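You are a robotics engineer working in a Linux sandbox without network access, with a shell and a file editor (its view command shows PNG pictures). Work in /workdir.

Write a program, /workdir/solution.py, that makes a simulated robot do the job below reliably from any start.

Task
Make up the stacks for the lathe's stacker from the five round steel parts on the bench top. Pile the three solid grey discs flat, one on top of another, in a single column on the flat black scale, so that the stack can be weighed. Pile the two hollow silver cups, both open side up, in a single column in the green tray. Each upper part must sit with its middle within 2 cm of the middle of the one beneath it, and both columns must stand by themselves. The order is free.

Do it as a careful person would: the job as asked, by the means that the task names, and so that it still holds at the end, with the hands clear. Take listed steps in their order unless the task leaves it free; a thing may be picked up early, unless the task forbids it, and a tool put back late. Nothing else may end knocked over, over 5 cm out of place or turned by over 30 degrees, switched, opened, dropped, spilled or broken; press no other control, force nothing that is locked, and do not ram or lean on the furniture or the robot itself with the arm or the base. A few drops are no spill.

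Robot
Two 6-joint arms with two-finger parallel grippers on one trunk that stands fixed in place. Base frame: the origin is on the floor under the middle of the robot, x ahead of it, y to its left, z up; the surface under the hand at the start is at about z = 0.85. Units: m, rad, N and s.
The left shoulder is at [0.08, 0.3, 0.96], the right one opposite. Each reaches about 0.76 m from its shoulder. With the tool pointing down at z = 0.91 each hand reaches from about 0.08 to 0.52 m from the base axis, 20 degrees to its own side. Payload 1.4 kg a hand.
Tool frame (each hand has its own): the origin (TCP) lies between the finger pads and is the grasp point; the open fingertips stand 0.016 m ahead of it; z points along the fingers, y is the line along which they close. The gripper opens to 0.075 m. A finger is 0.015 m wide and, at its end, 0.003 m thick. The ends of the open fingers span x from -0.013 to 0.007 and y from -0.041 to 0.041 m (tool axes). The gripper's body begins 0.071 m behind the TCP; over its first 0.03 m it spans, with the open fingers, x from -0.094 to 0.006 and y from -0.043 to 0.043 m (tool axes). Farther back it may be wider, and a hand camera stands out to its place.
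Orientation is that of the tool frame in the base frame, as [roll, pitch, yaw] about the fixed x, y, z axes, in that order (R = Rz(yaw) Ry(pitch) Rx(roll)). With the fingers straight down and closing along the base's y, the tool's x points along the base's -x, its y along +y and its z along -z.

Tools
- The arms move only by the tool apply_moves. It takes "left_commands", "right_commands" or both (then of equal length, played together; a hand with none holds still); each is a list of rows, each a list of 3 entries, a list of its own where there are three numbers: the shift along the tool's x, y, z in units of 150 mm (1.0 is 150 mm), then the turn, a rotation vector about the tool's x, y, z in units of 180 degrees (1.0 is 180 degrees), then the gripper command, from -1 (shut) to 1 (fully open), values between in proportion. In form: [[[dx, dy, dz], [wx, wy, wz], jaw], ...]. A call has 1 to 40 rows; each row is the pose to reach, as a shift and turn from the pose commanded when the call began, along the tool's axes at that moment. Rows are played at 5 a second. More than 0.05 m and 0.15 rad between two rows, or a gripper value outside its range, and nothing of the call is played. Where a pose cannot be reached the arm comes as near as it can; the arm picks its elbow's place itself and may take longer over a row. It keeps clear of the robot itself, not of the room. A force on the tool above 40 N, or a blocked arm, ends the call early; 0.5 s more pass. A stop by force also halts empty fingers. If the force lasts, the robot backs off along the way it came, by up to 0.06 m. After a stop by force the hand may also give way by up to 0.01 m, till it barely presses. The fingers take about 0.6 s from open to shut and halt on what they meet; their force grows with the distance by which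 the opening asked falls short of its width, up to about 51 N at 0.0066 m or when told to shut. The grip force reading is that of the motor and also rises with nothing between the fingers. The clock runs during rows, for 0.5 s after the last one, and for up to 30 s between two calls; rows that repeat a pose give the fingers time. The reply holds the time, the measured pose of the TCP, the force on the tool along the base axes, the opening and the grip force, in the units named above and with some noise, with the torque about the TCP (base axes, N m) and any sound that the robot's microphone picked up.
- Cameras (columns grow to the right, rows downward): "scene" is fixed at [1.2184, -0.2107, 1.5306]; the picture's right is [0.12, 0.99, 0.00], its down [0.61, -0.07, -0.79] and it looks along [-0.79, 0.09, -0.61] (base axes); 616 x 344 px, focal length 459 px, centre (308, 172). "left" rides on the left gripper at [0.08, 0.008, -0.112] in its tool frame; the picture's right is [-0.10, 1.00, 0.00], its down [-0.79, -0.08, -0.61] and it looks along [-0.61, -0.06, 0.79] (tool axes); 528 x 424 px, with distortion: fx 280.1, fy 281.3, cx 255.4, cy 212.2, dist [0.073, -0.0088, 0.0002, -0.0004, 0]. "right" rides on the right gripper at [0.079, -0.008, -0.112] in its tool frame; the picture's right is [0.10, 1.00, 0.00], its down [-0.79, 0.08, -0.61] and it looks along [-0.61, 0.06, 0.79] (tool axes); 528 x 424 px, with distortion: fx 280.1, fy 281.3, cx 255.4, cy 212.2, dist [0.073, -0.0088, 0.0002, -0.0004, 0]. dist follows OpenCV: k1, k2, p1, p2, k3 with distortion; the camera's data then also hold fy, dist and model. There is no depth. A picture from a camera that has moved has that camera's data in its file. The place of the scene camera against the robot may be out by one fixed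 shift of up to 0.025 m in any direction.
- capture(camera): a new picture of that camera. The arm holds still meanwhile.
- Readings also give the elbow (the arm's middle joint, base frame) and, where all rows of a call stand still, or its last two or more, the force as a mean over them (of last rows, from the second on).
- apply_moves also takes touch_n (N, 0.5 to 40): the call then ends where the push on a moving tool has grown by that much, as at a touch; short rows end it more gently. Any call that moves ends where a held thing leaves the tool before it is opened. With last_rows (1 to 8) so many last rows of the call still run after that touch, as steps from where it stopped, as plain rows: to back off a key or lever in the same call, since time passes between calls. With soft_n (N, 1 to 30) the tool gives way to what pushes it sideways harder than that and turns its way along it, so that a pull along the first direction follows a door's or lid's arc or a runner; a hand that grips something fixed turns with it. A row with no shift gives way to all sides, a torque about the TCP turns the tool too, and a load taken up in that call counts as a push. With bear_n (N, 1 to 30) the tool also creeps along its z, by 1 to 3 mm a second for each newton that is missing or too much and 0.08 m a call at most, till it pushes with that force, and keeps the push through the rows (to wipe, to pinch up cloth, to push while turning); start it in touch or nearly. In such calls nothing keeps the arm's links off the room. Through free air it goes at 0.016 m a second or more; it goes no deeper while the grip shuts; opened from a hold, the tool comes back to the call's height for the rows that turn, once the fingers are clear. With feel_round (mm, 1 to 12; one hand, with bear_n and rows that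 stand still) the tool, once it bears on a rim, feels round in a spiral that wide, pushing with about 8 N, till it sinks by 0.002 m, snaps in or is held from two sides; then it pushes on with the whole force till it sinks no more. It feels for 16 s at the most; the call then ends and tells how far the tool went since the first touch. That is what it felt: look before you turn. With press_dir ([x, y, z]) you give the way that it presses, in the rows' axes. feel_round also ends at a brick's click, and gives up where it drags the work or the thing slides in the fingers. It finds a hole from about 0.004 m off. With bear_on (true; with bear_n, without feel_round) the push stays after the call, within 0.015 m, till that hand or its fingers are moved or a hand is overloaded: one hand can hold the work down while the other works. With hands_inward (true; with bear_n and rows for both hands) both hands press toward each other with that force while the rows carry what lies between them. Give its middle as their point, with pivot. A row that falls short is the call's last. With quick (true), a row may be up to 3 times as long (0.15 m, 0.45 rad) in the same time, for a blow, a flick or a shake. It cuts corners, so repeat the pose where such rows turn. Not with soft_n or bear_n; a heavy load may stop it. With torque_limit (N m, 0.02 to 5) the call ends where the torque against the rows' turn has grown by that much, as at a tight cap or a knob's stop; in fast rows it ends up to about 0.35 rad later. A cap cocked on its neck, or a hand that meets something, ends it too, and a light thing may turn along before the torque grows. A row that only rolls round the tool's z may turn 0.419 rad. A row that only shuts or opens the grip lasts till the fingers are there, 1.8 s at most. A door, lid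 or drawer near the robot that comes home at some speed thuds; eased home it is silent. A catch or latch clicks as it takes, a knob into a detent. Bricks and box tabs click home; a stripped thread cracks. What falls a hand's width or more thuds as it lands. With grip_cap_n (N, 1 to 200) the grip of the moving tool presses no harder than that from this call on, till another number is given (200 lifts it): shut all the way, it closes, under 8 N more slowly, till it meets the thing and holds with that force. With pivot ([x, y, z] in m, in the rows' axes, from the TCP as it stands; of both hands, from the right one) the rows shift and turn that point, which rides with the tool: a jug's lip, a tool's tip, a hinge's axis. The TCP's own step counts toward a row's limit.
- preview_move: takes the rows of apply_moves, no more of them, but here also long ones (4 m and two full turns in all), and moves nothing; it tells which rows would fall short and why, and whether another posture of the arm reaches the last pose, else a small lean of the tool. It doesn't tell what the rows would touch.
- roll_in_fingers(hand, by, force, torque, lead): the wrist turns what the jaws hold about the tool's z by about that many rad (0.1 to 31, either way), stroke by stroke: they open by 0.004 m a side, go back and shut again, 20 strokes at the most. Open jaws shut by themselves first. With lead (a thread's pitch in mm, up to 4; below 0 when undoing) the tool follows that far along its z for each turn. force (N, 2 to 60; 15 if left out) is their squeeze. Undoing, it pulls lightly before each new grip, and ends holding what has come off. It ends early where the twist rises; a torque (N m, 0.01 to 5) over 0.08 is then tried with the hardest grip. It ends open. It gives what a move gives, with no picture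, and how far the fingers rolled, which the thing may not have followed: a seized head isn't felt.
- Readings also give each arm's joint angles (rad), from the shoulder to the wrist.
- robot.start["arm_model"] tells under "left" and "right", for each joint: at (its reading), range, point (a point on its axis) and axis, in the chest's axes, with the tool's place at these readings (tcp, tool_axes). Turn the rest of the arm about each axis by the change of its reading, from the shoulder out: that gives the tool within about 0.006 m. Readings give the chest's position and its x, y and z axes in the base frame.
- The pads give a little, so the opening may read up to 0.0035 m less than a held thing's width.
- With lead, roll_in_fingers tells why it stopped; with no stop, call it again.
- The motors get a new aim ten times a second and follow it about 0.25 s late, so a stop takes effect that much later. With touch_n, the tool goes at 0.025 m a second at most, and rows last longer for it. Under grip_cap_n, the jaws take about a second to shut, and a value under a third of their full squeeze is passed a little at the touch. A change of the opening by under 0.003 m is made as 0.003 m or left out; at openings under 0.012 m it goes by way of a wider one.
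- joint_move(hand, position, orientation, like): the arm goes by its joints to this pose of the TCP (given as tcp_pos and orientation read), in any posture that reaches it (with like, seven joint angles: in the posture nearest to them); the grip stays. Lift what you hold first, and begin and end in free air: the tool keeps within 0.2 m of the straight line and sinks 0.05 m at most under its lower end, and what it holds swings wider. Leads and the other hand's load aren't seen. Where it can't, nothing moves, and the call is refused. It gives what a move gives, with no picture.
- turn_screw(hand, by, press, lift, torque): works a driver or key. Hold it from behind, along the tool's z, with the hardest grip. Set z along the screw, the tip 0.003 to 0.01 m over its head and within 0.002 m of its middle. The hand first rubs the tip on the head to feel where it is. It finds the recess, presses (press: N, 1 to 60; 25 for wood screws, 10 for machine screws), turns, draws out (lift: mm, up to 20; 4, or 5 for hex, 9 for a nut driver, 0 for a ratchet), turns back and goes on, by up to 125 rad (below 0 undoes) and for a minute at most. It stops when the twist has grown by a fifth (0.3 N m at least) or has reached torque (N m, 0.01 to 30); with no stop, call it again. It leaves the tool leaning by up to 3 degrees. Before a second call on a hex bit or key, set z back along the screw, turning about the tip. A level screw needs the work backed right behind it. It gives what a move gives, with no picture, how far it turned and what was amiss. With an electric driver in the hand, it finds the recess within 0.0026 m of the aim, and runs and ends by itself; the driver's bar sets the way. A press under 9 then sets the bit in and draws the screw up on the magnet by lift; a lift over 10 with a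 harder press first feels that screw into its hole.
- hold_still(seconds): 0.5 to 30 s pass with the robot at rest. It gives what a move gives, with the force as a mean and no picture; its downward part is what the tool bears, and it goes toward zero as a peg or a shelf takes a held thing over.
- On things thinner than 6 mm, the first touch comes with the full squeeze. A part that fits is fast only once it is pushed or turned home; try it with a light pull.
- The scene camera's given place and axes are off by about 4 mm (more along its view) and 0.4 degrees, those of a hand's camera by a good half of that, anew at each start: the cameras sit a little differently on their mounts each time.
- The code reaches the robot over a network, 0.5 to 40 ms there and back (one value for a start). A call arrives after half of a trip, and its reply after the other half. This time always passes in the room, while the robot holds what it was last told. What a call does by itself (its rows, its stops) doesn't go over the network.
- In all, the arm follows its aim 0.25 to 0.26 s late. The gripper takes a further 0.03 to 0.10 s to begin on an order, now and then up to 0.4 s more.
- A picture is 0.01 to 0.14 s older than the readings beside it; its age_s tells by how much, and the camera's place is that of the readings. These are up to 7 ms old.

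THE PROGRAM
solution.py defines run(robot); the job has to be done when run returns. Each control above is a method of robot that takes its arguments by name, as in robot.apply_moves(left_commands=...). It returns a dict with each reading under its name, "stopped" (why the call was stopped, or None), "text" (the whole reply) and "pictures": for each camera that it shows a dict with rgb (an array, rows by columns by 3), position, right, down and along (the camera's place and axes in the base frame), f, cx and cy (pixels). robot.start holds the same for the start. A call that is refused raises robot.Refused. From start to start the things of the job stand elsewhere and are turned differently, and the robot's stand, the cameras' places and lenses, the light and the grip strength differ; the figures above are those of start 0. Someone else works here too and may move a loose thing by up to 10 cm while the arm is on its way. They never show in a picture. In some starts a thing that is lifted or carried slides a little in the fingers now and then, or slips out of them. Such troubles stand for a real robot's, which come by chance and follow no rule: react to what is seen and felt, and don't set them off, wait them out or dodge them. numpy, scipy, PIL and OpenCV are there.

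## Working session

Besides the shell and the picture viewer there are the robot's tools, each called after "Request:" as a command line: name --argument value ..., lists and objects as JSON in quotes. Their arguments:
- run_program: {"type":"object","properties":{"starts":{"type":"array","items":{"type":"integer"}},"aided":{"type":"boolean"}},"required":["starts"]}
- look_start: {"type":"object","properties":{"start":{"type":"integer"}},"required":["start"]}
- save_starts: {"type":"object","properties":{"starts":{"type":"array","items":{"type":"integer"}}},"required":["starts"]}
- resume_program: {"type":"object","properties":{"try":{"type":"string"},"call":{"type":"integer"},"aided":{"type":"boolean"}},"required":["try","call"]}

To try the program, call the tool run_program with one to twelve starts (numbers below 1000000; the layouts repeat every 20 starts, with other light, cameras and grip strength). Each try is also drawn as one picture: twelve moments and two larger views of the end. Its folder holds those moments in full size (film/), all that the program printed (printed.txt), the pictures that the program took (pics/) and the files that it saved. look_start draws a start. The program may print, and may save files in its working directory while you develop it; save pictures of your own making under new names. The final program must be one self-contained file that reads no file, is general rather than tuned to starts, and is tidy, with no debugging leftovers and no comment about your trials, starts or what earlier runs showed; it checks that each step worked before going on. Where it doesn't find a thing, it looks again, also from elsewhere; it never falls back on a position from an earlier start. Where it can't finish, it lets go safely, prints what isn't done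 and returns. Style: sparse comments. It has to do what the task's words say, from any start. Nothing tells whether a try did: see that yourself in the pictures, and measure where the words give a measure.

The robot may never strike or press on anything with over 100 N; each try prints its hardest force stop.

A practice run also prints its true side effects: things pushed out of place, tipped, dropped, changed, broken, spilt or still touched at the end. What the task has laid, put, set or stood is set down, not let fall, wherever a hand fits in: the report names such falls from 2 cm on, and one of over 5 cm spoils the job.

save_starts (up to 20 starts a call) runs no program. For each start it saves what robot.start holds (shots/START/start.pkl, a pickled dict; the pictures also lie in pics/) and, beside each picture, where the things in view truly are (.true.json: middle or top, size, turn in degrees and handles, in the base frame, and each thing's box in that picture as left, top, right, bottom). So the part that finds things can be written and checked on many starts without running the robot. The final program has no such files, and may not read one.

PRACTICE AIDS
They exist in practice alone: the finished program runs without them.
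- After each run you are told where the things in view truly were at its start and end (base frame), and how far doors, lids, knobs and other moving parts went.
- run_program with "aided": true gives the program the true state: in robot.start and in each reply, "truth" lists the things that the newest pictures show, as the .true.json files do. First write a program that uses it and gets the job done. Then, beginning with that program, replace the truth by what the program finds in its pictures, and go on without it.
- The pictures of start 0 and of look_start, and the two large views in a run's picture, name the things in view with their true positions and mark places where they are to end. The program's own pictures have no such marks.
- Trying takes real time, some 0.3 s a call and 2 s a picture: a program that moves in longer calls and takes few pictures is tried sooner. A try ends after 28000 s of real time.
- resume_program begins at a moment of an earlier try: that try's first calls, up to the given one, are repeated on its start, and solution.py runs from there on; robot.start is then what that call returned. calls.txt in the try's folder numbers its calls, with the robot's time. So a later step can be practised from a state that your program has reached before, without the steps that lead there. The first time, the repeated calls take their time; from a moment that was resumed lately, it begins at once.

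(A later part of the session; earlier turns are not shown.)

Request:
run_program --starts '[20,22,24,25,26,27,28,29,30,31,32,33]' --aided true

```text
start 20: the program ran to its end; ended at 274 s after 193 calls; force stops 1, the hardest at 40 N; side effects: none; picture: runs/012_start20/film.png
truly, at the start (base frame, m): steel billet middle [0.572, 0.166, 0.864], turned -173.0 degrees; parts scale pan top [0.548, 0.02, 0.868], turned -90.0 degrees; steel billet middle [0.686, 0.159, 0.864], turned -104.0 degrees; steel billet middle [0.439, 0.261, 0.864], turned -125.0 degrees; turned bearing cup middle [0.499, -0.168, 0.863], turned 110.0 degrees; pass tray top [0.621, -0.403, 0.854], turned -91.0 degrees; turned bearing cup middle [0.673, -0.139, 0.863], turned 62.0 degrees; pass tray middle [0.621, -0.403, 0.877], turned -91.0 degrees; left bench drawer middle [0.582, -0.524, 0.713], slid to 0.0 (shut 0.0, open 0.38); parts scale middle [0.53, 0.02, 0.859], turned -90.0 degrees
truly, at the end (base frame, m): steel billet middle [0.522, 0.022, 0.882], turned -153.0 degrees; parts scale pan top [0.548, 0.02, 0.868], turned -90.0 degrees; steel billet middle [0.522, 0.021, 0.91], turned 171.0 degrees; steel billet middle [0.521, 0.022, 0.938], turned -124.0 degrees; turned bearing cup middle [0.622, -0.405, 0.867], turned 37.0 degrees; pass tray top [0.621, -0.403, 0.854], turned -91.0 degrees; turned bearing cup middle [0.624, -0.406, 0.894], turned 85.0 degrees; parts scale tare button middle [0.444, -0.035, 0.869], slid to -0.0 (shut 0.0, open 0.002); pass tray middle [0.621, -0.403, 0.877], turned -91.0 degrees
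truly, parts that move: left bench drawer slides from 0 (shut) to 380 (open) mm: 0 at the start, 0 to 0 on the way, 0 at the end; parts scale tare button slides from 0 (shut) to 2 (open) mm: -0 at the start, -0 to -0 on the way, -0 at the end
#14 t=23.9 STOP stopped in row 13 (right hand): the force on the tool passed its limit at 40 N (the readings are from after the stop); the commanded p
Trying again: stopped in row 13 (right hand): the force on the tool passed its limit at 40 N (the readings are from after the stop); the commanded pos
Trying again: the disc does not sit as it should
Both columns stand.

start 22: the program ran to its end; ended at 250 s after 169 calls; force stops 0; side effects: none; picture: runs/012_start22/film.png
truly, at the start (base frame, m): steel billet middle [0.408, 0.165, 0.864], turned 88.0 degrees; parts scale pan top [0.548, 0.02, 0.868], turned -90.0 degrees; steel billet middle [0.647, 0.277, 0.864], turned 55.0 degrees; steel billet middle [0.412, 0.262, 0.864], turned -117.0 degrees; turned bearing cup middle [0.461, -0.14, 0.863], turned 31.0 degrees; pass tray top [0.645, -0.313, 0.854], turned 0.0 degrees; turned bearing cup middle [0.596, -0.139, 0.863], turned -157.0 degrees; pass tray middle [0.645, -0.313, 0.877], turned 0.0 degrees; parts scale tare button middle [0.444, -0.035, 0.869], slid to -0.0 (shut 0.0, open 0.002); left bench drawer middle [0.582, -0.524, 0.713], slid to 0.0 (shut 0.0, open 0.38); parts scale middle [0.53, 0.02, 0.859], turned -90.0 degrees
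truly, at the end (base frame, m): steel billet middle [0.528, 0.018, 0.882], turned -144.0 degrees; parts scale pan top [0.548, 0.02, 0.868], turned -90.0 degrees; steel billet middle [0.525, 0.018, 0.91], turned 81.0 degrees; steel billet middle [0.521, 0.018, 0.938], turned 26.0 degrees; turned bearing cup middle [0.652, -0.317, 0.867], turned 9.0 degrees; pass tray top [0.645, -0.313, 0.854], turned 0.0 degrees; turned bearing cup middle [0.656, -0.318, 0.894], turned -173.0 degrees; parts scale tare button middle [0.444, -0.035, 0.869], slid to -0.0 (shut 0.0, open 0.002); pass tray middle [0.645, -0.313, 0.877], turned 0.0 degrees
truly, parts that move: parts scale tare button slides from 0 (shut) to 2 (open) mm: -0 at the start, -0 to -0 on the way, -0 at the end; left bench drawer slides from 0 (shut) to 380 (open) mm: 0 at the start, 0 to 0 on the way, 0 at the end
#41 t=65.5 STOP stopped in row 7 (right hand): the held thing left the tool; the commanded pose is now the measured one
Trying again: stopped in row 7 (right hand): the held thing left the tool; the commanded pose is now the measured one
#85 t=127.6 STOP stopped in row 4 (left hand): the held thing left the tool; the commanded pose is now the measured one
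Trying again: stopped in row 4 (left hand): the held thing left the tool; the commanded pose is now the measured one
Both columns stand.

start 24: the program ran to its end; ended at 482 s after 369 calls; force stops 0; side effects: none; picture: runs/012_start24/film.png
truly, at the start (base frame, m): steel billet middle [0.486, 0.425, 0.864], turned -104.0 degrees; parts scale pan top [0.498, 0.22, 0.868], turned -90.0 degrees; steel billet middle [0.596, 0.354, 0.864], turned -97.0 degrees; steel billet middle [0.573, 0.48, 0.864], turned 92.0 degrees; turned bearing cup middle [0.447, -0.018, 0.863], turned 154.0 degrees; pass tray top [0.439, -0.301, 0.854], turned 174.0 degrees; turned bearing cup middle [0.6, -0.038, 0.863], turned -91.0 degrees; pass tray middle [0.439, -0.301, 0.877], turned 174.0 degrees; left bench drawer middle [0.532, -0.324, 0.713], slid to 0.0 (shut 0.0, open 0.38)
truly, at the end (base frame, m): steel billet middle [0.482, 0.214, 0.882], turned -131.0 degrees; parts scale pan top [0.498, 0.22, 0.868], turned -90.0 degrees; steel billet middle [0.482, 0.215, 0.91], turned 122.0 degrees; steel billet middle [0.484, 0.214, 0.938], turned -100.0 degrees; turned bearing cup middle [0.434, -0.302, 0.867], turned 117.0 degrees; pass tray top [0.439, -0.301, 0.854], turned 175.0 degrees; turned bearing cup middle [0.437, -0.303, 0.894], turned -112.0 degrees; pass tray middle [0.439, -0.301, 0.877], turned 175.0 degrees; parts scale tare button middle [0.394, 0.165, 0.869], slid to -0.0 (shut 0.0, open 0.002); parts scale middle [0.48, 0.22, 0.859], turned -90.0 degrees; left bench drawer middle [0.532, -0.324, 0.713], slid to 0.0 (shut 0.0, open 0.38)
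truly, parts that move: left bench drawer slides from 0 (shut) to 380 (open) mm: 0 at the start, 0 to 0 on the way, 0 at the end; parts scale tare button slides from 0 (shut) to 2 (open) mm: -0 at the start, -0 to -0 on the way, -0 at the end
#116 t=167.5 STOP stopped in row 4 (left hand): the held thing left the tool; the commanded pose is now the measured one
Trying again: stopped in row 4 (left hand): the held thing left the tool; the commanded pose is now the measured one
Trying again: row 1 steps farther than a row can; nothing moved
Trying again: the disc column is not where it stood
Trying again: the disc column is not where it stood
Trying again: the disc has moved
Trying again: the fingers do not get round the disc
Trying again: the fingers do not get round the disc
Trying again: the fingers do not get round the disc
Both columns stand.

start 25: the program ran to its end; ended at 225 s after 148 calls; force stops 0; side effects: none; picture: runs/012_start25/film.png
truly, at the start (base frame, m): steel billet middle [0.425, 0.2, 0.864], turned -21.0 degrees; parts scale pan top [0.548, 0.02, 0.868], turned -90.0 degrees; steel billet middle [0.714, 0.144, 0.864], turned -130.0 degrees; steel billet middle [0.546, 0.29, 0.864], turned -136.0 degrees; turned bearing cup middle [0.438, -0.125, 0.863], turned 133.0 degrees; pass tray top [0.482, -0.426, 0.854], turned -35.0 degrees; turned bearing cup middle [0.638, -0.241, 0.863], turned 90.0 degrees; pass tray middle [0.482, -0.426, 0.877], turned -35.0 degrees; parts scale tare button middle [0.444, -0.035, 0.869], slid to -0.0 (shut 0.0, open 0.002); parts scale middle [0.53, 0.02, 0.859], turned -90.0 degrees; left bench drawer middle [0.582, -0.524, 0.713], slid to 0.0 (shut 0.0, open 0.38)
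truly, at the end (base frame, m): steel billet middle [0.531, 0.015, 0.882], turned -36.0 degrees; parts scale pan top [0.548, 0.02, 0.868], turned -90.0 degrees; steel billet middle [0.528, 0.016, 0.91], turned -165.0 degrees; steel billet middle [0.528, 0.013, 0.938], turned -148.0 degrees; turned bearing cup middle [0.482, -0.43, 0.867], turned 88.0 degrees; pass tray top [0.482, -0.426, 0.854], turned -35.0 degrees; turned bearing cup middle [0.483, -0.432, 0.894], turned 68.0 degrees; pass tray middle [0.482, -0.426, 0.877], turned -35.0 degrees; parts scale tare button middle [0.444, -0.035, 0.869], slid to -0.0 (shut 0.0, open 0.002)
truly, parts that move: parts scale tare button slides from 0 (shut) to 2 (open) mm: -0 at the start, -0 to -0 on the way, -0 at the end; left bench drawer slides from 0 (shut) to 380 (open) mm: 0 at the start, 0 to 0 on the way, 0 at the end
#16 t=26.8 STOP stopped in row 4 (right hand): the held thing left the tool; the commanded pose is now the measured one
Trying again: stopped in row 4 (right hand): the held thing left the tool; the commanded pose is now the measured one
Both columns stand.

start 26: the program ran to its end; ended at 221 s after 152 calls; force stops 0; side effects: none; picture: runs/012_start26/film.png
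truly, at the start (base frame, m): steel billet middle [0.417, 0.238, 0.864], turned -171.0 degrees; parts scale pan top [0.548, 0.07, 0.868], turned -90.0 degrees; steel billet middle [0.641, 0.309, 0.864], turned -149.0 degrees; steel billet middle [0.497, 0.341, 0.864], turned 98.0 degrees; turned bearing cup middle [0.434, -0.128, 0.863], turned -27.0 degrees; pass tray top [0.602, -0.376, 0.854], turned 139.0 degrees; turned bearing cup middle [0.604, -0.089, 0.863], turned 60.0 degrees; pass tray middle [0.602, -0.376, 0.877], turned 139.0 degrees; left bench drawer middle [0.582, -0.474, 0.713], slid to 0.0 (shut 0.0, open 0.38); parts scale tare button middle [0.444, 0.015, 0.869], slid to -0.0 (shut 0.0, open 0.002); parts scale middle [0.53, 0.07, 0.859], turned -90.0 degrees
truly, at the end (base frame, m): steel billet middle [0.53, 0.068, 0.882], turned 174.0 degrees; parts scale pan top [0.548, 0.07, 0.868], turned -90.0 degrees; steel billet middle [0.53, 0.07, 0.91], turned 70.0 degrees; steel billet middle [0.525, 0.07, 0.938], turned -176.0 degrees; turned bearing cup middle [0.607, -0.38, 0.867], turned -60.0 degrees; pass tray top [0.602, -0.376, 0.854], turned 139.0 degrees; turned bearing cup middle [0.61, -0.378, 0.894], turned 52.0 degrees; parts scale tare button middle [0.444, 0.015, 0.869], slid to -0.0 (shut 0.0, open 0.002); pass tray middle [0.602, -0.376, 0.877], turned 139.0 degrees; parts scale middle [0.53, 0.07, 0.859], turned -90.0 degrees
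truly, parts that move: left bench drawer slides from 0 (shut) to 380 (open) mm: 0 at the start, 0 to 0 on the way, 0 at the end; parts scale tare button slides from 0 (shut) to 2 (open) mm: -0 at the start, -0 to -0 on the way, -0 at the end
Trying again: the cup has moved
Both columns stand.

start 27: the program ran to its end; ended at 233 s after 160 calls; force stops 0; side effects: none; picture: runs/012_start27/film.png
truly, at the start (base frame, m): steel billet middle [0.477, 0.169, 0.864], turned 89.0 degrees; parts scale pan top [0.548, 0.02, 0.868], turned -90.0 degrees; steel billet middle [0.662, 0.159, 0.864], turned 76.0 degrees; steel billet middle [0.611, 0.281, 0.864], turned -68.0 degrees; turned bearing cup middle [0.511, -0.136, 0.863], turned 37.0 degrees; pass tray top [0.489, -0.518, 0.854], turned 173.0 degrees; turned bearing cup middle [0.693, -0.206, 0.863], turned 95.0 degrees; pass tray middle [0.489, -0.518, 0.877], turned 173.0 degrees; parts scale tare button middle [0.444, -0.035, 0.869], slid to -0.0 (shut 0.0, open 0.002); parts scale middle [0.53, 0.02, 0.859], turned -90.0 degrees; left bench drawer middle [0.582, -0.524, 0.713], slid to 0.0 (shut 0.0, open 0.38)
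truly, at the end (base frame, m): steel billet middle [0.503, 0.02, 0.882], turned 75.0 degrees; parts scale pan top [0.548, 0.02, 0.868], turned -90.0 degrees; steel billet middle [0.504, 0.019, 0.91], turned -100.0 degrees; steel billet middle [0.501, 0.021, 0.938], turned 56.0 degrees; turned bearing cup middle [0.487, -0.518, 0.867], turned -9.0 degrees; pass tray top [0.489, -0.518, 0.854], turned 173.0 degrees; turned bearing cup middle [0.486, -0.526, 0.894], turned 1.0 degrees; pass tray middle [0.489, -0.518, 0.877], turned 173.0 degrees; parts scale tare button middle [0.444, -0.035, 0.869], slid to -0.0 (shut 0.0, open 0.002)
truly, parts that move: parts scale tare button slides from 0 (shut) to 2 (open) mm: -0 at the start, -0 to -0 on the way, -0 at the end; left bench drawer slides from 0 (shut) to 380 (open) mm: 0 at the start, 0 to 0 on the way, 0 at the end
Both columns stand.

start 28: the program ran to its end; ended at 419 s after 290 calls; force stops 0; side effects: none; picture: runs/012_start28/film.png
truly, at the start (base frame, m): steel billet middle [0.497, 0.172, 0.864], turned -73.0 degrees; parts scale pan top [0.548, 0.02, 0.868], turned -90.0 degrees; steel billet middle [0.599, 0.181, 0.864], turned -43.0 degrees; steel billet middle [0.46, 0.282, 0.864], turned -40.0 degrees; turned bearing cup middle [0.478, -0.259, 0.863], turned 140.0 degrees; pass tray top [0.627, -0.476, 0.854], turned 30.0 degrees; turned bearing cup middle [0.587, -0.149, 0.863], turned 133.0 degrees; parts scale tare button middle [0.444, -0.035, 0.869], slid to -0.0 (shut 0.0, open 0.002); pass tray middle [0.627, -0.476, 0.877], turned 30.0 degrees; parts scale middle [0.53, 0.02, 0.859], turned -90.0 degrees; left bench drawer middle [0.582, -0.524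, 0.713], slid to 0.0 (shut 0.0, open 0.38)
truly, at the end (base frame, m): steel billet middle [0.529, 0.019, 0.882], turned -67.0 degrees; parts scale pan top [0.548, 0.02, 0.868], turned -90.0 degrees; steel billet middle [0.528, 0.018, 0.91], turned -84.0 degrees; steel billet middle [0.527, 0.022, 0.938], turned -61.0 degrees; turned bearing cup middle [0.628, -0.478, 0.867], turned 115.0 degrees; pass tray top [0.627, -0.476, 0.854], turned 30.0 degrees; turned bearing cup middle [0.63, -0.477, 0.894], turned 99.0 degrees; parts scale tare button middle [0.444, -0.035, 0.869], slid to -0.0 (shut 0.0, open 0.002)
truly, parts that move: parts scale tare button slides from 0 (shut) to 2 (open) mm: -0 at the start, -0 to -0 on the way, -0 at the end; left bench drawer slides from 0 (shut) to 380 (open) mm: 0 at the start, 0 to 0 on the way, 0 at the end
#20 t=30.6 STOP stopped in row 7 (right hand): the held thing left the tool; the commanded pose is now the measured one
Trying again: stopped in row 7 (right hand): the held thing left the tool; the commanded pose is now the measured one
Trying again: the tray is not where it stood
Trying again: the tray is not where it stood
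#59 t=92.4 STOP stopped in row 6 (right hand): the held thing left the tool; the commanded pose is now the measured one
Trying again: the tray is not where it stood
Trying again: the tray is not where it stood
Trying again: the cup does not sit as it should
#226 t=330.6 STOP stopped in row 4 (left hand): the held thing left the tool; the commanded pose is now the measured one
Trying again: stopped in row 4 (left hand): the held thing left the tool; the commanded pose is now the measured one
Both columns stand.

start 29: the program ran to its end; ended at 220 s after 148 calls; force stops 0; side effects: none; picture: runs/012_start29/film.png
truly, at the start (base frame, m): steel billet middle [0.415, 0.273, 0.864], turned 142.0 degrees; parts scale pan top [0.548, 0.12, 0.868], turned -90.0 degrees; steel billet middle [0.548, 0.273, 0.864], turned 42.0 degrees; steel billet middle [0.506, 0.39, 0.864], turned 106.0 degrees; turned bearing cup middle [0.473, -0.126, 0.863], turned 180.0 degrees; pass tray top [0.596, -0.407, 0.854], turned 32.0 degrees; turned bearing cup middle [0.627, -0.052, 0.863], turned 53.0 degrees; pass tray middle [0.596, -0.407, 0.877], turned 32.0 degrees; left bench drawer middle [0.582, -0.424, 0.713], slid to 0.0 (shut 0.0, open 0.38); parts scale tare button middle [0.444, 0.065, 0.869], slid to -0.0 (shut 0.0, open 0.002); parts scale middle [0.53, 0.12, 0.859], turned -90.0 degrees
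truly, at the end (base frame, m): steel billet middle [0.538, 0.118, 0.882], turned 111.0 degrees; parts scale pan top [0.548, 0.12, 0.868], turned -90.0 degrees; steel billet middle [0.538, 0.118, 0.91], turned 73.0 degrees; steel billet middle [0.537, 0.12, 0.938], turned 26.0 degrees; turned bearing cup middle [0.591, -0.414, 0.867], turned 178.0 degrees; pass tray top [0.596, -0.407, 0.854], turned 32.0 degrees; turned bearing cup middle [0.591, -0.414, 0.894], turned 16.0 degrees; parts scale tare button middle [0.444, 0.065, 0.869], slid to -0.0 (shut 0.0, open 0.002); parts scale middle [0.53, 0.12, 0.859], turned -90.0 degrees; pass tray middle [0.596, -0.407, 0.877], turned 32.0 degrees
truly, parts that move: left bench drawer slides from 0 (shut) to 380 (open) mm: 0 at the start, 0 to 0 on the way, 0 at the end; parts scale tare button slides from 0 (shut) to 2 (open) mm: -0 at the start, -0 to -0 on the way, -0 at the end
Trying again: the cup has moved
Both columns stand.

start 30: the program ran to its end; ended at 219 s after 147 calls; force stops 0; side effects: none; picture: runs/012_start30/film.png
truly, at the start (base frame, m): steel billet middle [0.44, 0.29, 0.864], turned 162.0 degrees; parts scale pan top [0.548, 0.02, 0.868], turned -90.0 degrees; steel billet middle [0.699, 0.204, 0.864], turned 154.0 degrees; steel billet middle [0.527, 0.186, 0.864], turned 64.0 degrees; turned bearing cup middle [0.477, -0.167, 0.863], turned 94.0 degrees; pass tray top [0.496, -0.441, 0.854], turned -14.0 degrees; turned bearing cup middle [0.656, -0.129, 0.863], turned -94.0 degrees; pass tray middle [0.496, -0.441, 0.877], turned -14.0 degrees; parts scale tare button middle [0.444, -0.035, 0.869], slid to -0.0 (shut 0.0, open 0.002); parts scale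 middle [0.53, 0.02, 0.859], turned -90.0 degrees; left bench drawer middle [0.582, -0.524, 0.713], slid to 0.0 (shut 0.0, open 0.38)
truly, at the end (base frame, m): steel billet middle [0.529, 0.017, 0.882], turned 134.0 degrees; parts scale pan top [0.548, 0.02, 0.868], turned -90.0 degrees; steel billet middle [0.526, 0.019, 0.91], turned 47.0 degrees; steel billet middle [0.528, 0.019, 0.938], turned 130.0 degrees; turned bearing cup middle [0.492, -0.441, 0.867], turned 32.0 degrees; pass tray top [0.496, -0.441, 0.854], turned -14.0 degrees; turned bearing cup middle [0.492, -0.443, 0.894], turned -128.0 degrees; pass tray middle [0.496, -0.441, 0.877], turned -14.0 degrees; parts scale tare button middle [0.444, -0.035, 0.869], slid to -0.0 (shut 0.0, open 0.002)
truly, parts that move: parts scale tare button slides from 0 (shut) to 2 (open) mm: -0 at the start, -0 to -0 on the way, -0 at the end; left bench drawer slides from 0 (shut) to 380 (open) mm: 0 at the start, 0 to 0 on the way, 0 at the end
Trying again: the cup has moved
Both columns stand.

start 31: the program ran to its end; ended at 197 s after 134 calls; force stops 0; side effects: none; picture: runs/012_start31/film.png
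truly, at the start (base frame, m): steel billet middle [0.568, 0.289, 0.864], turned 49.0 degrees; parts scale pan top [0.548, 0.12, 0.868], turned -90.0 degrees; steel billet middle [0.669, 0.289, 0.864], turned -105.0 degrees; steel billet middle [0.448, 0.368, 0.864], turned -127.0 degrees; turned bearing cup middle [0.42, -0.043, 0.863], turned 83.0 degrees; pass tray top [0.481, -0.294, 0.854], turned 161.0 degrees; turned bearing cup middle [0.566, -0.084, 0.863], turned 86.0 degrees; pass tray middle [0.481, -0.294, 0.877], turned 161.0 degrees; parts scale middle [0.53, 0.12, 0.859], turned -90.0 degrees; parts scale tare button middle [0.444, 0.065, 0.869], slid to -0.0 (shut 0.0, open 0.002); left bench drawer middle [0.582, -0.424, 0.713], slid to 0.0 (shut 0.0, open 0.38)
truly, at the end (base frame, m): steel billet middle [0.531, 0.12, 0.882], turned -157.0 degrees; parts scale pan top [0.548, 0.12, 0.868], turned -90.0 degrees; steel billet middle [0.528, 0.122, 0.91], turned 29.0 degrees; steel billet middle [0.527, 0.124, 0.938], turned -120.0 degrees; turned bearing cup middle [0.48, -0.295, 0.867], turned 47.0 degrees; pass tray top [0.481, -0.294, 0.854], turned 161.0 degrees; turned bearing cup middle [0.479, -0.296, 0.894], turned 64.0 degrees; pass tray middle [0.481, -0.294, 0.877], turned 161.0 degrees; parts scale tare button middle [0.444, 0.065, 0.869], slid to -0.0 (shut 0.0, open 0.002); parts scale middle [0.53, 0.12, 0.859], turned -90.0 degrees
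truly, parts that move: parts scale tare button slides from 0 (shut) to 2 (open) mm: -0 at the start, -0 to -0 on the way, -0 at the end; left bench drawer slides from 0 (shut) to 380 (open) mm: 0 at the start, 0 to 0 on the way, 0 at the end
Both columns stand.

start 32: the program ran to its end; ended at 227 s after 153 calls; force stops 0; side effects: none; picture: runs/012_start32/film.png
truly, at the start (base frame, m): steel billet middle [0.495, 0.264, 0.864], turned 175.0 degrees; parts scale pan top [0.548, 0.12, 0.868], turned -90.0 degrees; steel billet middle [0.65, 0.342, 0.864], turned 0.0 degrees; steel billet middle [0.421, 0.346, 0.864], turned -92.0 degrees; turned bearing cup middle [0.434, -0.02, 0.863], turned 13.0 degrees; pass tray top [0.588, -0.403, 0.854], turned 49.0 degrees; turned bearing cup middle [0.685, -0.167, 0.863], turned -46.0 degrees; pass tray middle [0.588, -0.403, 0.877], turned 49.0 degrees; parts scale tare button middle [0.444, 0.065, 0.869], slid to -0.0 (shut 0.0, open 0.002); left bench drawer middle [0.582, -0.424, 0.713], slid to 0.0 (shut 0.0, open 0.38); parts scale middle [0.53, 0.12, 0.859], turned -90.0 degrees
truly, at the end (base frame, m): steel billet middle [0.534, 0.12, 0.882], turned -120.0 degrees; parts scale pan top [0.548, 0.12, 0.868], turned -90.0 degrees; steel billet middle [0.532, 0.12, 0.91], turned 129.0 degrees; steel billet middle [0.53, 0.122, 0.938], turned -25.0 degrees; turned bearing cup middle [0.585, -0.404, 0.867], turned -29.0 degrees; pass tray top [0.588, -0.403, 0.854], turned 49.0 degrees; turned bearing cup middle [0.589, -0.403, 0.894], turned -54.0 degrees; parts scale tare button middle [0.444, 0.065, 0.869], slid to -0.0 (shut 0.0, open 0.002); parts scale middle [0.53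, 0.12, 0.859], turned -90.0 degrees; pass tray middle [0.588, -0.403, 0.877], turned 49.0 degrees
truly, parts that move: parts scale tare button slides from 0 (shut) to 2 (open) mm: -0 at the start, -0 to -0 on the way, -0 at the end; left bench drawer slides from 0 (shut) to 380 (open) mm: 0 at the start, 0 to 0 on the way, 0 at the end
Trying again: the cup has moved
Both columns stand.

start 33: the program ran to its end; ended at 206 s after 146 calls; force stops 0; side effects: none; picture: runs/012_start33/film.png
truly, at the start (base frame, m): steel billet middle [0.42, 0.412, 0.864], turned 17.0 degrees; parts scale pan top [0.548, 0.17, 0.868], turned -90.0 degrees; steel billet middle [0.63, 0.432, 0.864], turned -101.0 degrees; steel billet middle [0.539, 0.352, 0.864], turned -36.0 degrees; turned bearing cup middle [0.487, -0.022, 0.863], turned 6.0 degrees; pass tray top [0.555, -0.328, 0.854], turned -154.0 degrees; turned bearing cup middle [0.583, -0.065, 0.863], turned -2.0 degrees; parts scale middle [0.53, 0.17, 0.859], turned -90.0 degrees; parts scale tare button middle [0.444, 0.115, 0.869], slid to -0.0 (shut 0.0, open 0.002); pass tray middle [0.555, -0.328, 0.877], turned -154.0 degrees; left bench drawer middle [0.582, -0.374, 0.713], slid to 0.0 (shut 0.0, open 0.38)
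truly, at the end (base frame, m): steel billet middle [0.53, 0.168, 0.882], turned -15.0 degrees; parts scale pan top [0.548, 0.17, 0.868], turned -90.0 degrees; steel billet middle [0.529, 0.169, 0.91], turned -58.0 degrees; steel billet middle [0.527, 0.169, 0.938], turned -130.0 degrees; turned bearing cup middle [0.55, -0.329, 0.867], turned -30.0 degrees; pass tray top [0.555, -0.328, 0.854], turned -154.0 degrees; turned bearing cup middle [0.551, -0.328, 0.894], turned -29.0 degrees; parts scale tare button middle [0.444, 0.115, 0.869], slid to -0.0 (shut 0.0, open 0.002); pass tray middle [0.555, -0.328, 0.877], turned -154.0 degrees; parts scale middle [0.53, 0.17, 0.859], turned -90.0 degrees
truly, parts that move: parts scale tare button slides from 0 (shut) to 2 (open) mm: -0 at the start, -0 to -0 on the way, -0 at the end; left bench drawer slides from 0 (shut) to 380 (open) mm: 0 at the start, 0 to 0 on the way, 0 at the end
Both columns stand.
```

```bash
cd /workdir && cut -c1-200 runs/012_start20/trace.txt | sed -n 5,40p; echo ...; grep -n -B28 -A25 "does not sit" runs/012_start20/trace.txt | cut -c1-200
```

```text
    #7 capture scene [('s', [0.572, 0.166, 0.864], 0), ('s', [0.686, 0.159, 0.864], 0), ('s', [0.439, 0.261, 0.864], 0), ('t', [0.499, -0.168, 0.863], 0), ('t', [0.673, -0.139, 0.863], 0)]
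 survey [('disc', [0.55, 0.16], 0.64), ('disc', [0.42, 0.25], 0.64), ('disc', [0.67, 0.15], 0.51), ('cup', [0.66, -0.15], 0.43), ('disc', [0.49, -0.18], 0.43)] [('scale', [0.512, 0.016], 0.81), ('tray
     mv r [0.58, -0.169, 0.998] err [2.0, -2.0, 0.0] rot 0 load 0.0 q2 1.02
    #9 capture right [('s', [0.572, 0.166, 0.864], 0), ('s', [0.686, 0.159, 0.864], 0), ('s', [0.439, 0.261, 0.864], 0), ('t', [0.499, -0.168, 0.863], 0), ('t', [0.673, -0.139, 0.863], 0)]
  near [0.658, -0.149, 0.878]: cup [0.659, -0.146, 0.877] tilt 0 s0.43
  plan tilt 42 swing 0 clear 0.012 twist [0.2, -1.7, -0.1] dz 0.000
     mv r [0.659, -0.146, 0.916] err [-1.0, 5.0, 5.0] rot 0 load 0.0 q2 0.61
     mv r [0.659, -0.146, 0.916] err [-2.0, 2.0, -1.0] rot 0 load 0.0 q2 0.65
    #12 capture right [('s', [0.572, 0.166, 0.864], 0), ('s', [0.686, 0.159, 0.864], 0), ('s', [0.439, 0.261, 0.864], 0), ('t', [0.499, -0.168, 0.863], 0), ('t', [0.673, -0.139, 0.863], 0)]
   spot cup [0.675, -0.139, 0.872] tilt 2 s0.51 d [16.0, 7.0, -5.0]
     mv r [0.676, -0.138, 0.916] err [-32.0, -8.0, -54.0] rot 8 load 0.0 q2 0.30
#14 t=23.9 STOP stopped in row 13 (right hand): the force on the tool passed its limit at 40 N (the readings are from after the stop); the commanded pose is now the measured one
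Trying again: stopped in row 13 (right hand): the force on the tool passed its limit at 40 N (the readings are from after the stop); the commanded pose is now the measured one
     mv r [0.591, -0.16, 0.98] err [0.0, 0.0, -0.0] rot 0 load 0.0 q2 0.68
     mv r [0.24, -0.32, 1.04] err [-1.0, 1.0, 3.0] rot 0 load 0.0 q2 1.85
    #19 capture scene [('s', [0.572, 0.166, 0.864], 0), ('s', [0.686, 0.159, 0.864], 0), ('s', [0.439, 0.261, 0.864], 0), ('t', [0.499, -0.168, 0.863], 0), ('t', [0.673, -0.139, 0.863], 0)]
 survey [('disc', [0.56, 0.16], 0.64), ('disc', [0.42, 0.25], 0.64), ('disc', [0.67, 0.15], 0.5), ('cup', [0.66, -0.15], 0.43), ('disc', [0.49, -0.18], 0.42)] [('scale', [0.514, 0.018], 0.81), ('tray'
     mv r [0.582, -0.166, 0.998] err [-2.0, 1.0, 2.0] rot 0 load 0.0 q2 0.87
    #21 capture right [('s', [0.572, 0.166, 0.864], 0), ('s', [0.686, 0.159, 0.864], 0), ('s', [0.439, 0.261, 0.864], 0), ('t', [0.499, -0.168, 0.863], 0), ('t', [0.673, -0.139, 0.863], 0)]
  near [0.659, -0.146, 0.878]: cup [0.67, -0.141, 0.877] tilt 0 s0.48
  plan tilt 46 swing 15 clear 0.016 twist [-0.8, -2.5, 0.7] dz 0.005
     mv r [0.67, -0.141, 0.916] err [3.0, -0.0, 3.0] rot 1 load 0.0 q2 0.66
     mv r [0.67, -0.141, 0.916] err [-4.0, -1.0, -8.0] rot 1 load 0.0 q2 0.69
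     mv r [0.67, -0.141, 0.916] err [-0.0, 1.0, -3.0] rot 0 load 0.0 q2 0.66
    #25 capture right [('s', [0.572, 0.166, 0.864], 0), ('s', [0.686, 0.159, 0.864], 0), ('s', [0.439, 0.261, 0.864], 0), ('t', [0.499, -0.168, 0.863], 0), ('t', [0.673, -0.139, 0.863], 0)]
   spot cup [0.676, -0.136, 0.875] tilt 1 s0.53 d [6.0, 6.0, -2.0]
     mv r [0.676, -0.136, 0.874] err [2.0, -0.0, 4.0] rot 1 load 0.0 q2 0.68
    #27 capture right [('s', [0.572, 0.166, 0.864], 0), ('s', [0.686, 0.159, 0.864], 0), ('s', [0.439, 0.261, 0.864], 0), ('t', [0.499, -0.168, 0.863], 0), ('t', [0.673, -0.139, 0.863], 0)]
   spot cup [0.676, -0.134, 0.877] tilt 1 s0.57 d [-0.0, 2.0, 0.0]
     mv r [0.68, -0.135, 0.896] err [-2.0, -1.0, -12.0] rot 1 load 2.8 q2 0.53
     mv r [0.65, -0.143, 0.956] err [-2.0, -3.0, -10.0] rot 1 load 2.8 q2 0.66
     mv r [0.623, -0.402, 0.956] err [1.0, -2.0, 3.0] rot 1 load 2.8 q2 1.14
    #32 capture right [('s', [0.572, 0.166, 0.864], 0), ('s', [0.686, 0.159, 0.864], 0), ('s', [0.439, 0.261, 0.864], 0), ('t', [0.499, -0.168, 0.863], 0), ('t', [0.62, -0.407, 0.945], 1)]
   spot cup [0.622, -0.402, 0.957] tilt 1 s0.52 d [1.0, 1.0, 0.0]
   grip [3.0, 1.0, -1.0]
   box tray ([0.627, -0.398, 0.848], 0.52)
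...
118-    #93 capture left [('s', [0.572, 0.166, 0.864], 0), ('s', [0.686, 0.159, 0.864], 0), ('s', [0.523, 0.038, 0.914], 1), ('t', [0.622, -0.405, 0.867], 0), ('t', [0.624, -0.406, 0.894], 0)]
119-   spot disc [0.521, 0.027, 0.932] tilt 1 s0.65 d [1.0, 1.0, 0.0]
120-   grip [-2.0, 1.0, -3.0]
121-   box scale ([0.533, 0.006, 0.851], 0.47)
122-   base [0.533, 0.006, 0.868] shift [0.021, -0.01, 0.0]
123-     mv l [0.524, 0.011, 0.927] err [-1.0, -0.0, 1.0] rot 0 load 6.1 q2 0.71
124-    #95 capture left [('s', [0.572, 0.166, 0.864], 0), ('s', [0.686, 0.159, 0.864], 0), ('s', [0.525, 0.023, 0.914], 1), ('t', [0.622, -0.405, 0.867], 0), ('t', [0.624, -0.406, 0.894], 0)]
125-   spot disc [0.523, 0.011, 0.933] tilt 0 s0.63 d [-0.0, 0.0, 1.0]
126-   grip [-2.0, 1.0, -4.0]
127-   box scale ([0.493, 0.007, 0.854], 0.43)
128-   base [0.493, 0.007, 0.868] shift [-0.019, -0.009, 0.0]
129-     mv l [0.492, 0.007, 0.927] err [0.0, -1.0, -5.0] rot 1 load 6.1 q2 0.95
130-    #97 capture left [('s', [0.572, 0.166, 0.864], 0), ('s', [0.686, 0.159, 0.864], 0), ('s', [0.495, 0.019, 0.906], 2), ('t', [0.622, -0.405, 0.867], 0), ('t', [0.624, -0.406, 0.894], 0)]
131-   spot disc [0.494, 0.006, 0.924] tilt 1 s0.63 d [-0.0, 0.0, -1.0]
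132-   grip [-1.0, 1.0, -3.0]
133-   box scale ([0.531, 0.007, 0.852], 0.58)
134-   base [0.531, 0.007, 0.868] shift [0.019, -0.009, 0.0]
135-     mv l [0.531, 0.006, 0.909] err [-2.0, 3.0, -6.0] rot 1 load 6.1 q2 0.71
136-     mv l [0.531, 0.006, 0.909] err [-2.0, 0.0, -1.0] rot 0 load 6.1 q2 0.67
137-     mv l [0.531, 0.006, 0.909] err [4.0, -0.0, -0.0] rot 0 load 6.1 q2 0.62
138-     mv l [0.531, 0.006, 0.896] err [1.0, -2.0, 1.0] rot 0 load 6.1 q2 0.72
139-     mv l [0.532, 0.004, 0.898] err [-2.0, 1.0, -3.0] rot 1 load 0.0 q2 0.72
140-     mv l [0.529, 0.005, 0.895] err [-0.0, -0.0, -0.0] rot 0 load -1.3 q2 0.73
141-     mv l [0.529, 0.005, 0.895] err [0.0, 0.0, 1.0] rot 0 load 0.0 q2 0.72
142-     mv l [0.53, 0.005, 0.93] err [-1.0, 0.0, 8.0] rot 1 load 0.0 q2 0.45
143-     mv l [0.463, 0.049, 0.986] err [-0.0, 2.0, -10.0] rot 3 load 0.0 q2 1.02
144-    #108 capture left [('s', [0.531, 0.018, 0.882], 0), ('s', [0.686, 0.159, 0.864], 0), ('s', [0.572, 0.166, 0.864], 0), ('t', [0.622, -0.405, 0.867], 0), ('t', [0.624, -0.406, 0.894], 0)]
145-   spot None d None
146:Trying again: the disc does not sit as it should
147-     mv l [0.463, 0.049, 1.016] err [3.0, -2.0, 15.0] rot 3 load 0.0 q2 0.87
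148-    #110 capture left [('s', [0.531, 0.018, 0.882], 0), ('s', [0.686, 0.159, 0.864], 0), ('s', [0.572, 0.166, 0.864], 0), ('t', [0.622, -0.405, 0.867], 0), ('t', [0.624, -0.406, 0.894], 0)]
149-  near [0.531, 0.007, 0.896]: disc [0.522, 0.012, 0.896] tilt 0 s0.68
150-  plan tilt 26 swing 0 clear 0.016 twist [0.1, 6.8, -0.2] dz -0.005
151-     mv l [0.522, 0.012, 0.935] err [-1.0, 1.0, -10.0] rot 1 load 0.0 q2 1.03
152-     mv l [0.522, 0.012, 0.935] err [-1.0, 1.0, 1.0] rot 0 load 0.0 q2 1.00
153-    #113 capture left [('s', [0.531, 0.018, 0.882], 0), ('s', [0.686, 0.159, 0.864], 0), ('s', [0.572, 0.166, 0.864], 0), ('t', [0.622, -0.405, 0.867], 0), ('t', [0.624, -0.406, 0.894], 0)]
154-   spot disc [0.529, 0.009, 0.9] tilt 0 s0.55 d [7.0, -4.0, 4.0]
155-     mv l [0.529, 0.009, 0.893] err [0.0, 0.0, 2.0] rot 0 load 0.0 q2 1.09
156-    #115 capture left [('s', [0.531, 0.018, 0.882], 0), ('s', [0.686, 0.159, 0.864], 0), ('s', [0.572, 0.166, 0.864], 0), ('t', [0.622, -0.405, 0.867], 0), ('t', [0.624, -0.406, 0.894], 0)]
157-   spot disc [0.529, 0.01, 0.899] tilt 1 s0.52 d [-0.0, 1.0, 3.0]
158-     mv l [0.529, 0.009, 0.909] err [-0.0, -0.0, 2.0] rot 0 load 6.1 q2 1.04
159-     mv l [0.529, 0.009, 0.927] err [1.0, -0.0, 2.0] rot 0 load 6.1 q2 0.97
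160-     mv l [0.532, 0.006, 0.927] err [-1.0, 0.0, 3.0] rot 0 load 6.1 q2 0.92
161-    #120 capture left [('s', [0.535, 0.018, 0.918], 0), ('s', [0.686, 0.159, 0.864], 0), ('s', [0.572, 0.166, 0.864], 0), ('t', [0.622, -0.405, 0.867], 0), ('t', [0.624, -0.406, 0.894], 0)]
162-   spot disc [0.533, 0.007, 0.931] tilt 3 s0.55 d [2.0, -0.0, -3.0]
163-   grip [-2.0, 1.0, -1.0]
164-   box scale ([0.521, 0.01, 0.847], 0.5)
165-   base [0.521, 0.01, 0.868] shift [0.009, -0.006, 0.0]
166-     mv l [0.52, 0.01, 0.91] err [0.0, 1.0, -10.0] rot 1 load 6.1 q2 1.09
167-     mv l [0.52, 0.01, 0.91] err [0.0, -0.0, -0.0] rot 0 load 6.1 q2 1.11
168-     mv l [0.52, 0.01, 0.897] err [-1.0, -0.0, -3.0] rot 0 load 6.1 q2 1.17
169-     mv l [0.519, 0.01, 0.895] err [-1.0, 1.0, -2.0] rot 0 load 0.0 q2 1.17
170-     mv l [0.518, 0.01, 0.892] err [-0.0, -0.0, -0.0] rot 0 load -1.3 q2 1.17
171-     mv l [0.518, 0.01, 0.892] err [0.0, 0.0, 0.0] rot 0 load 0.0 q2 1.17
```

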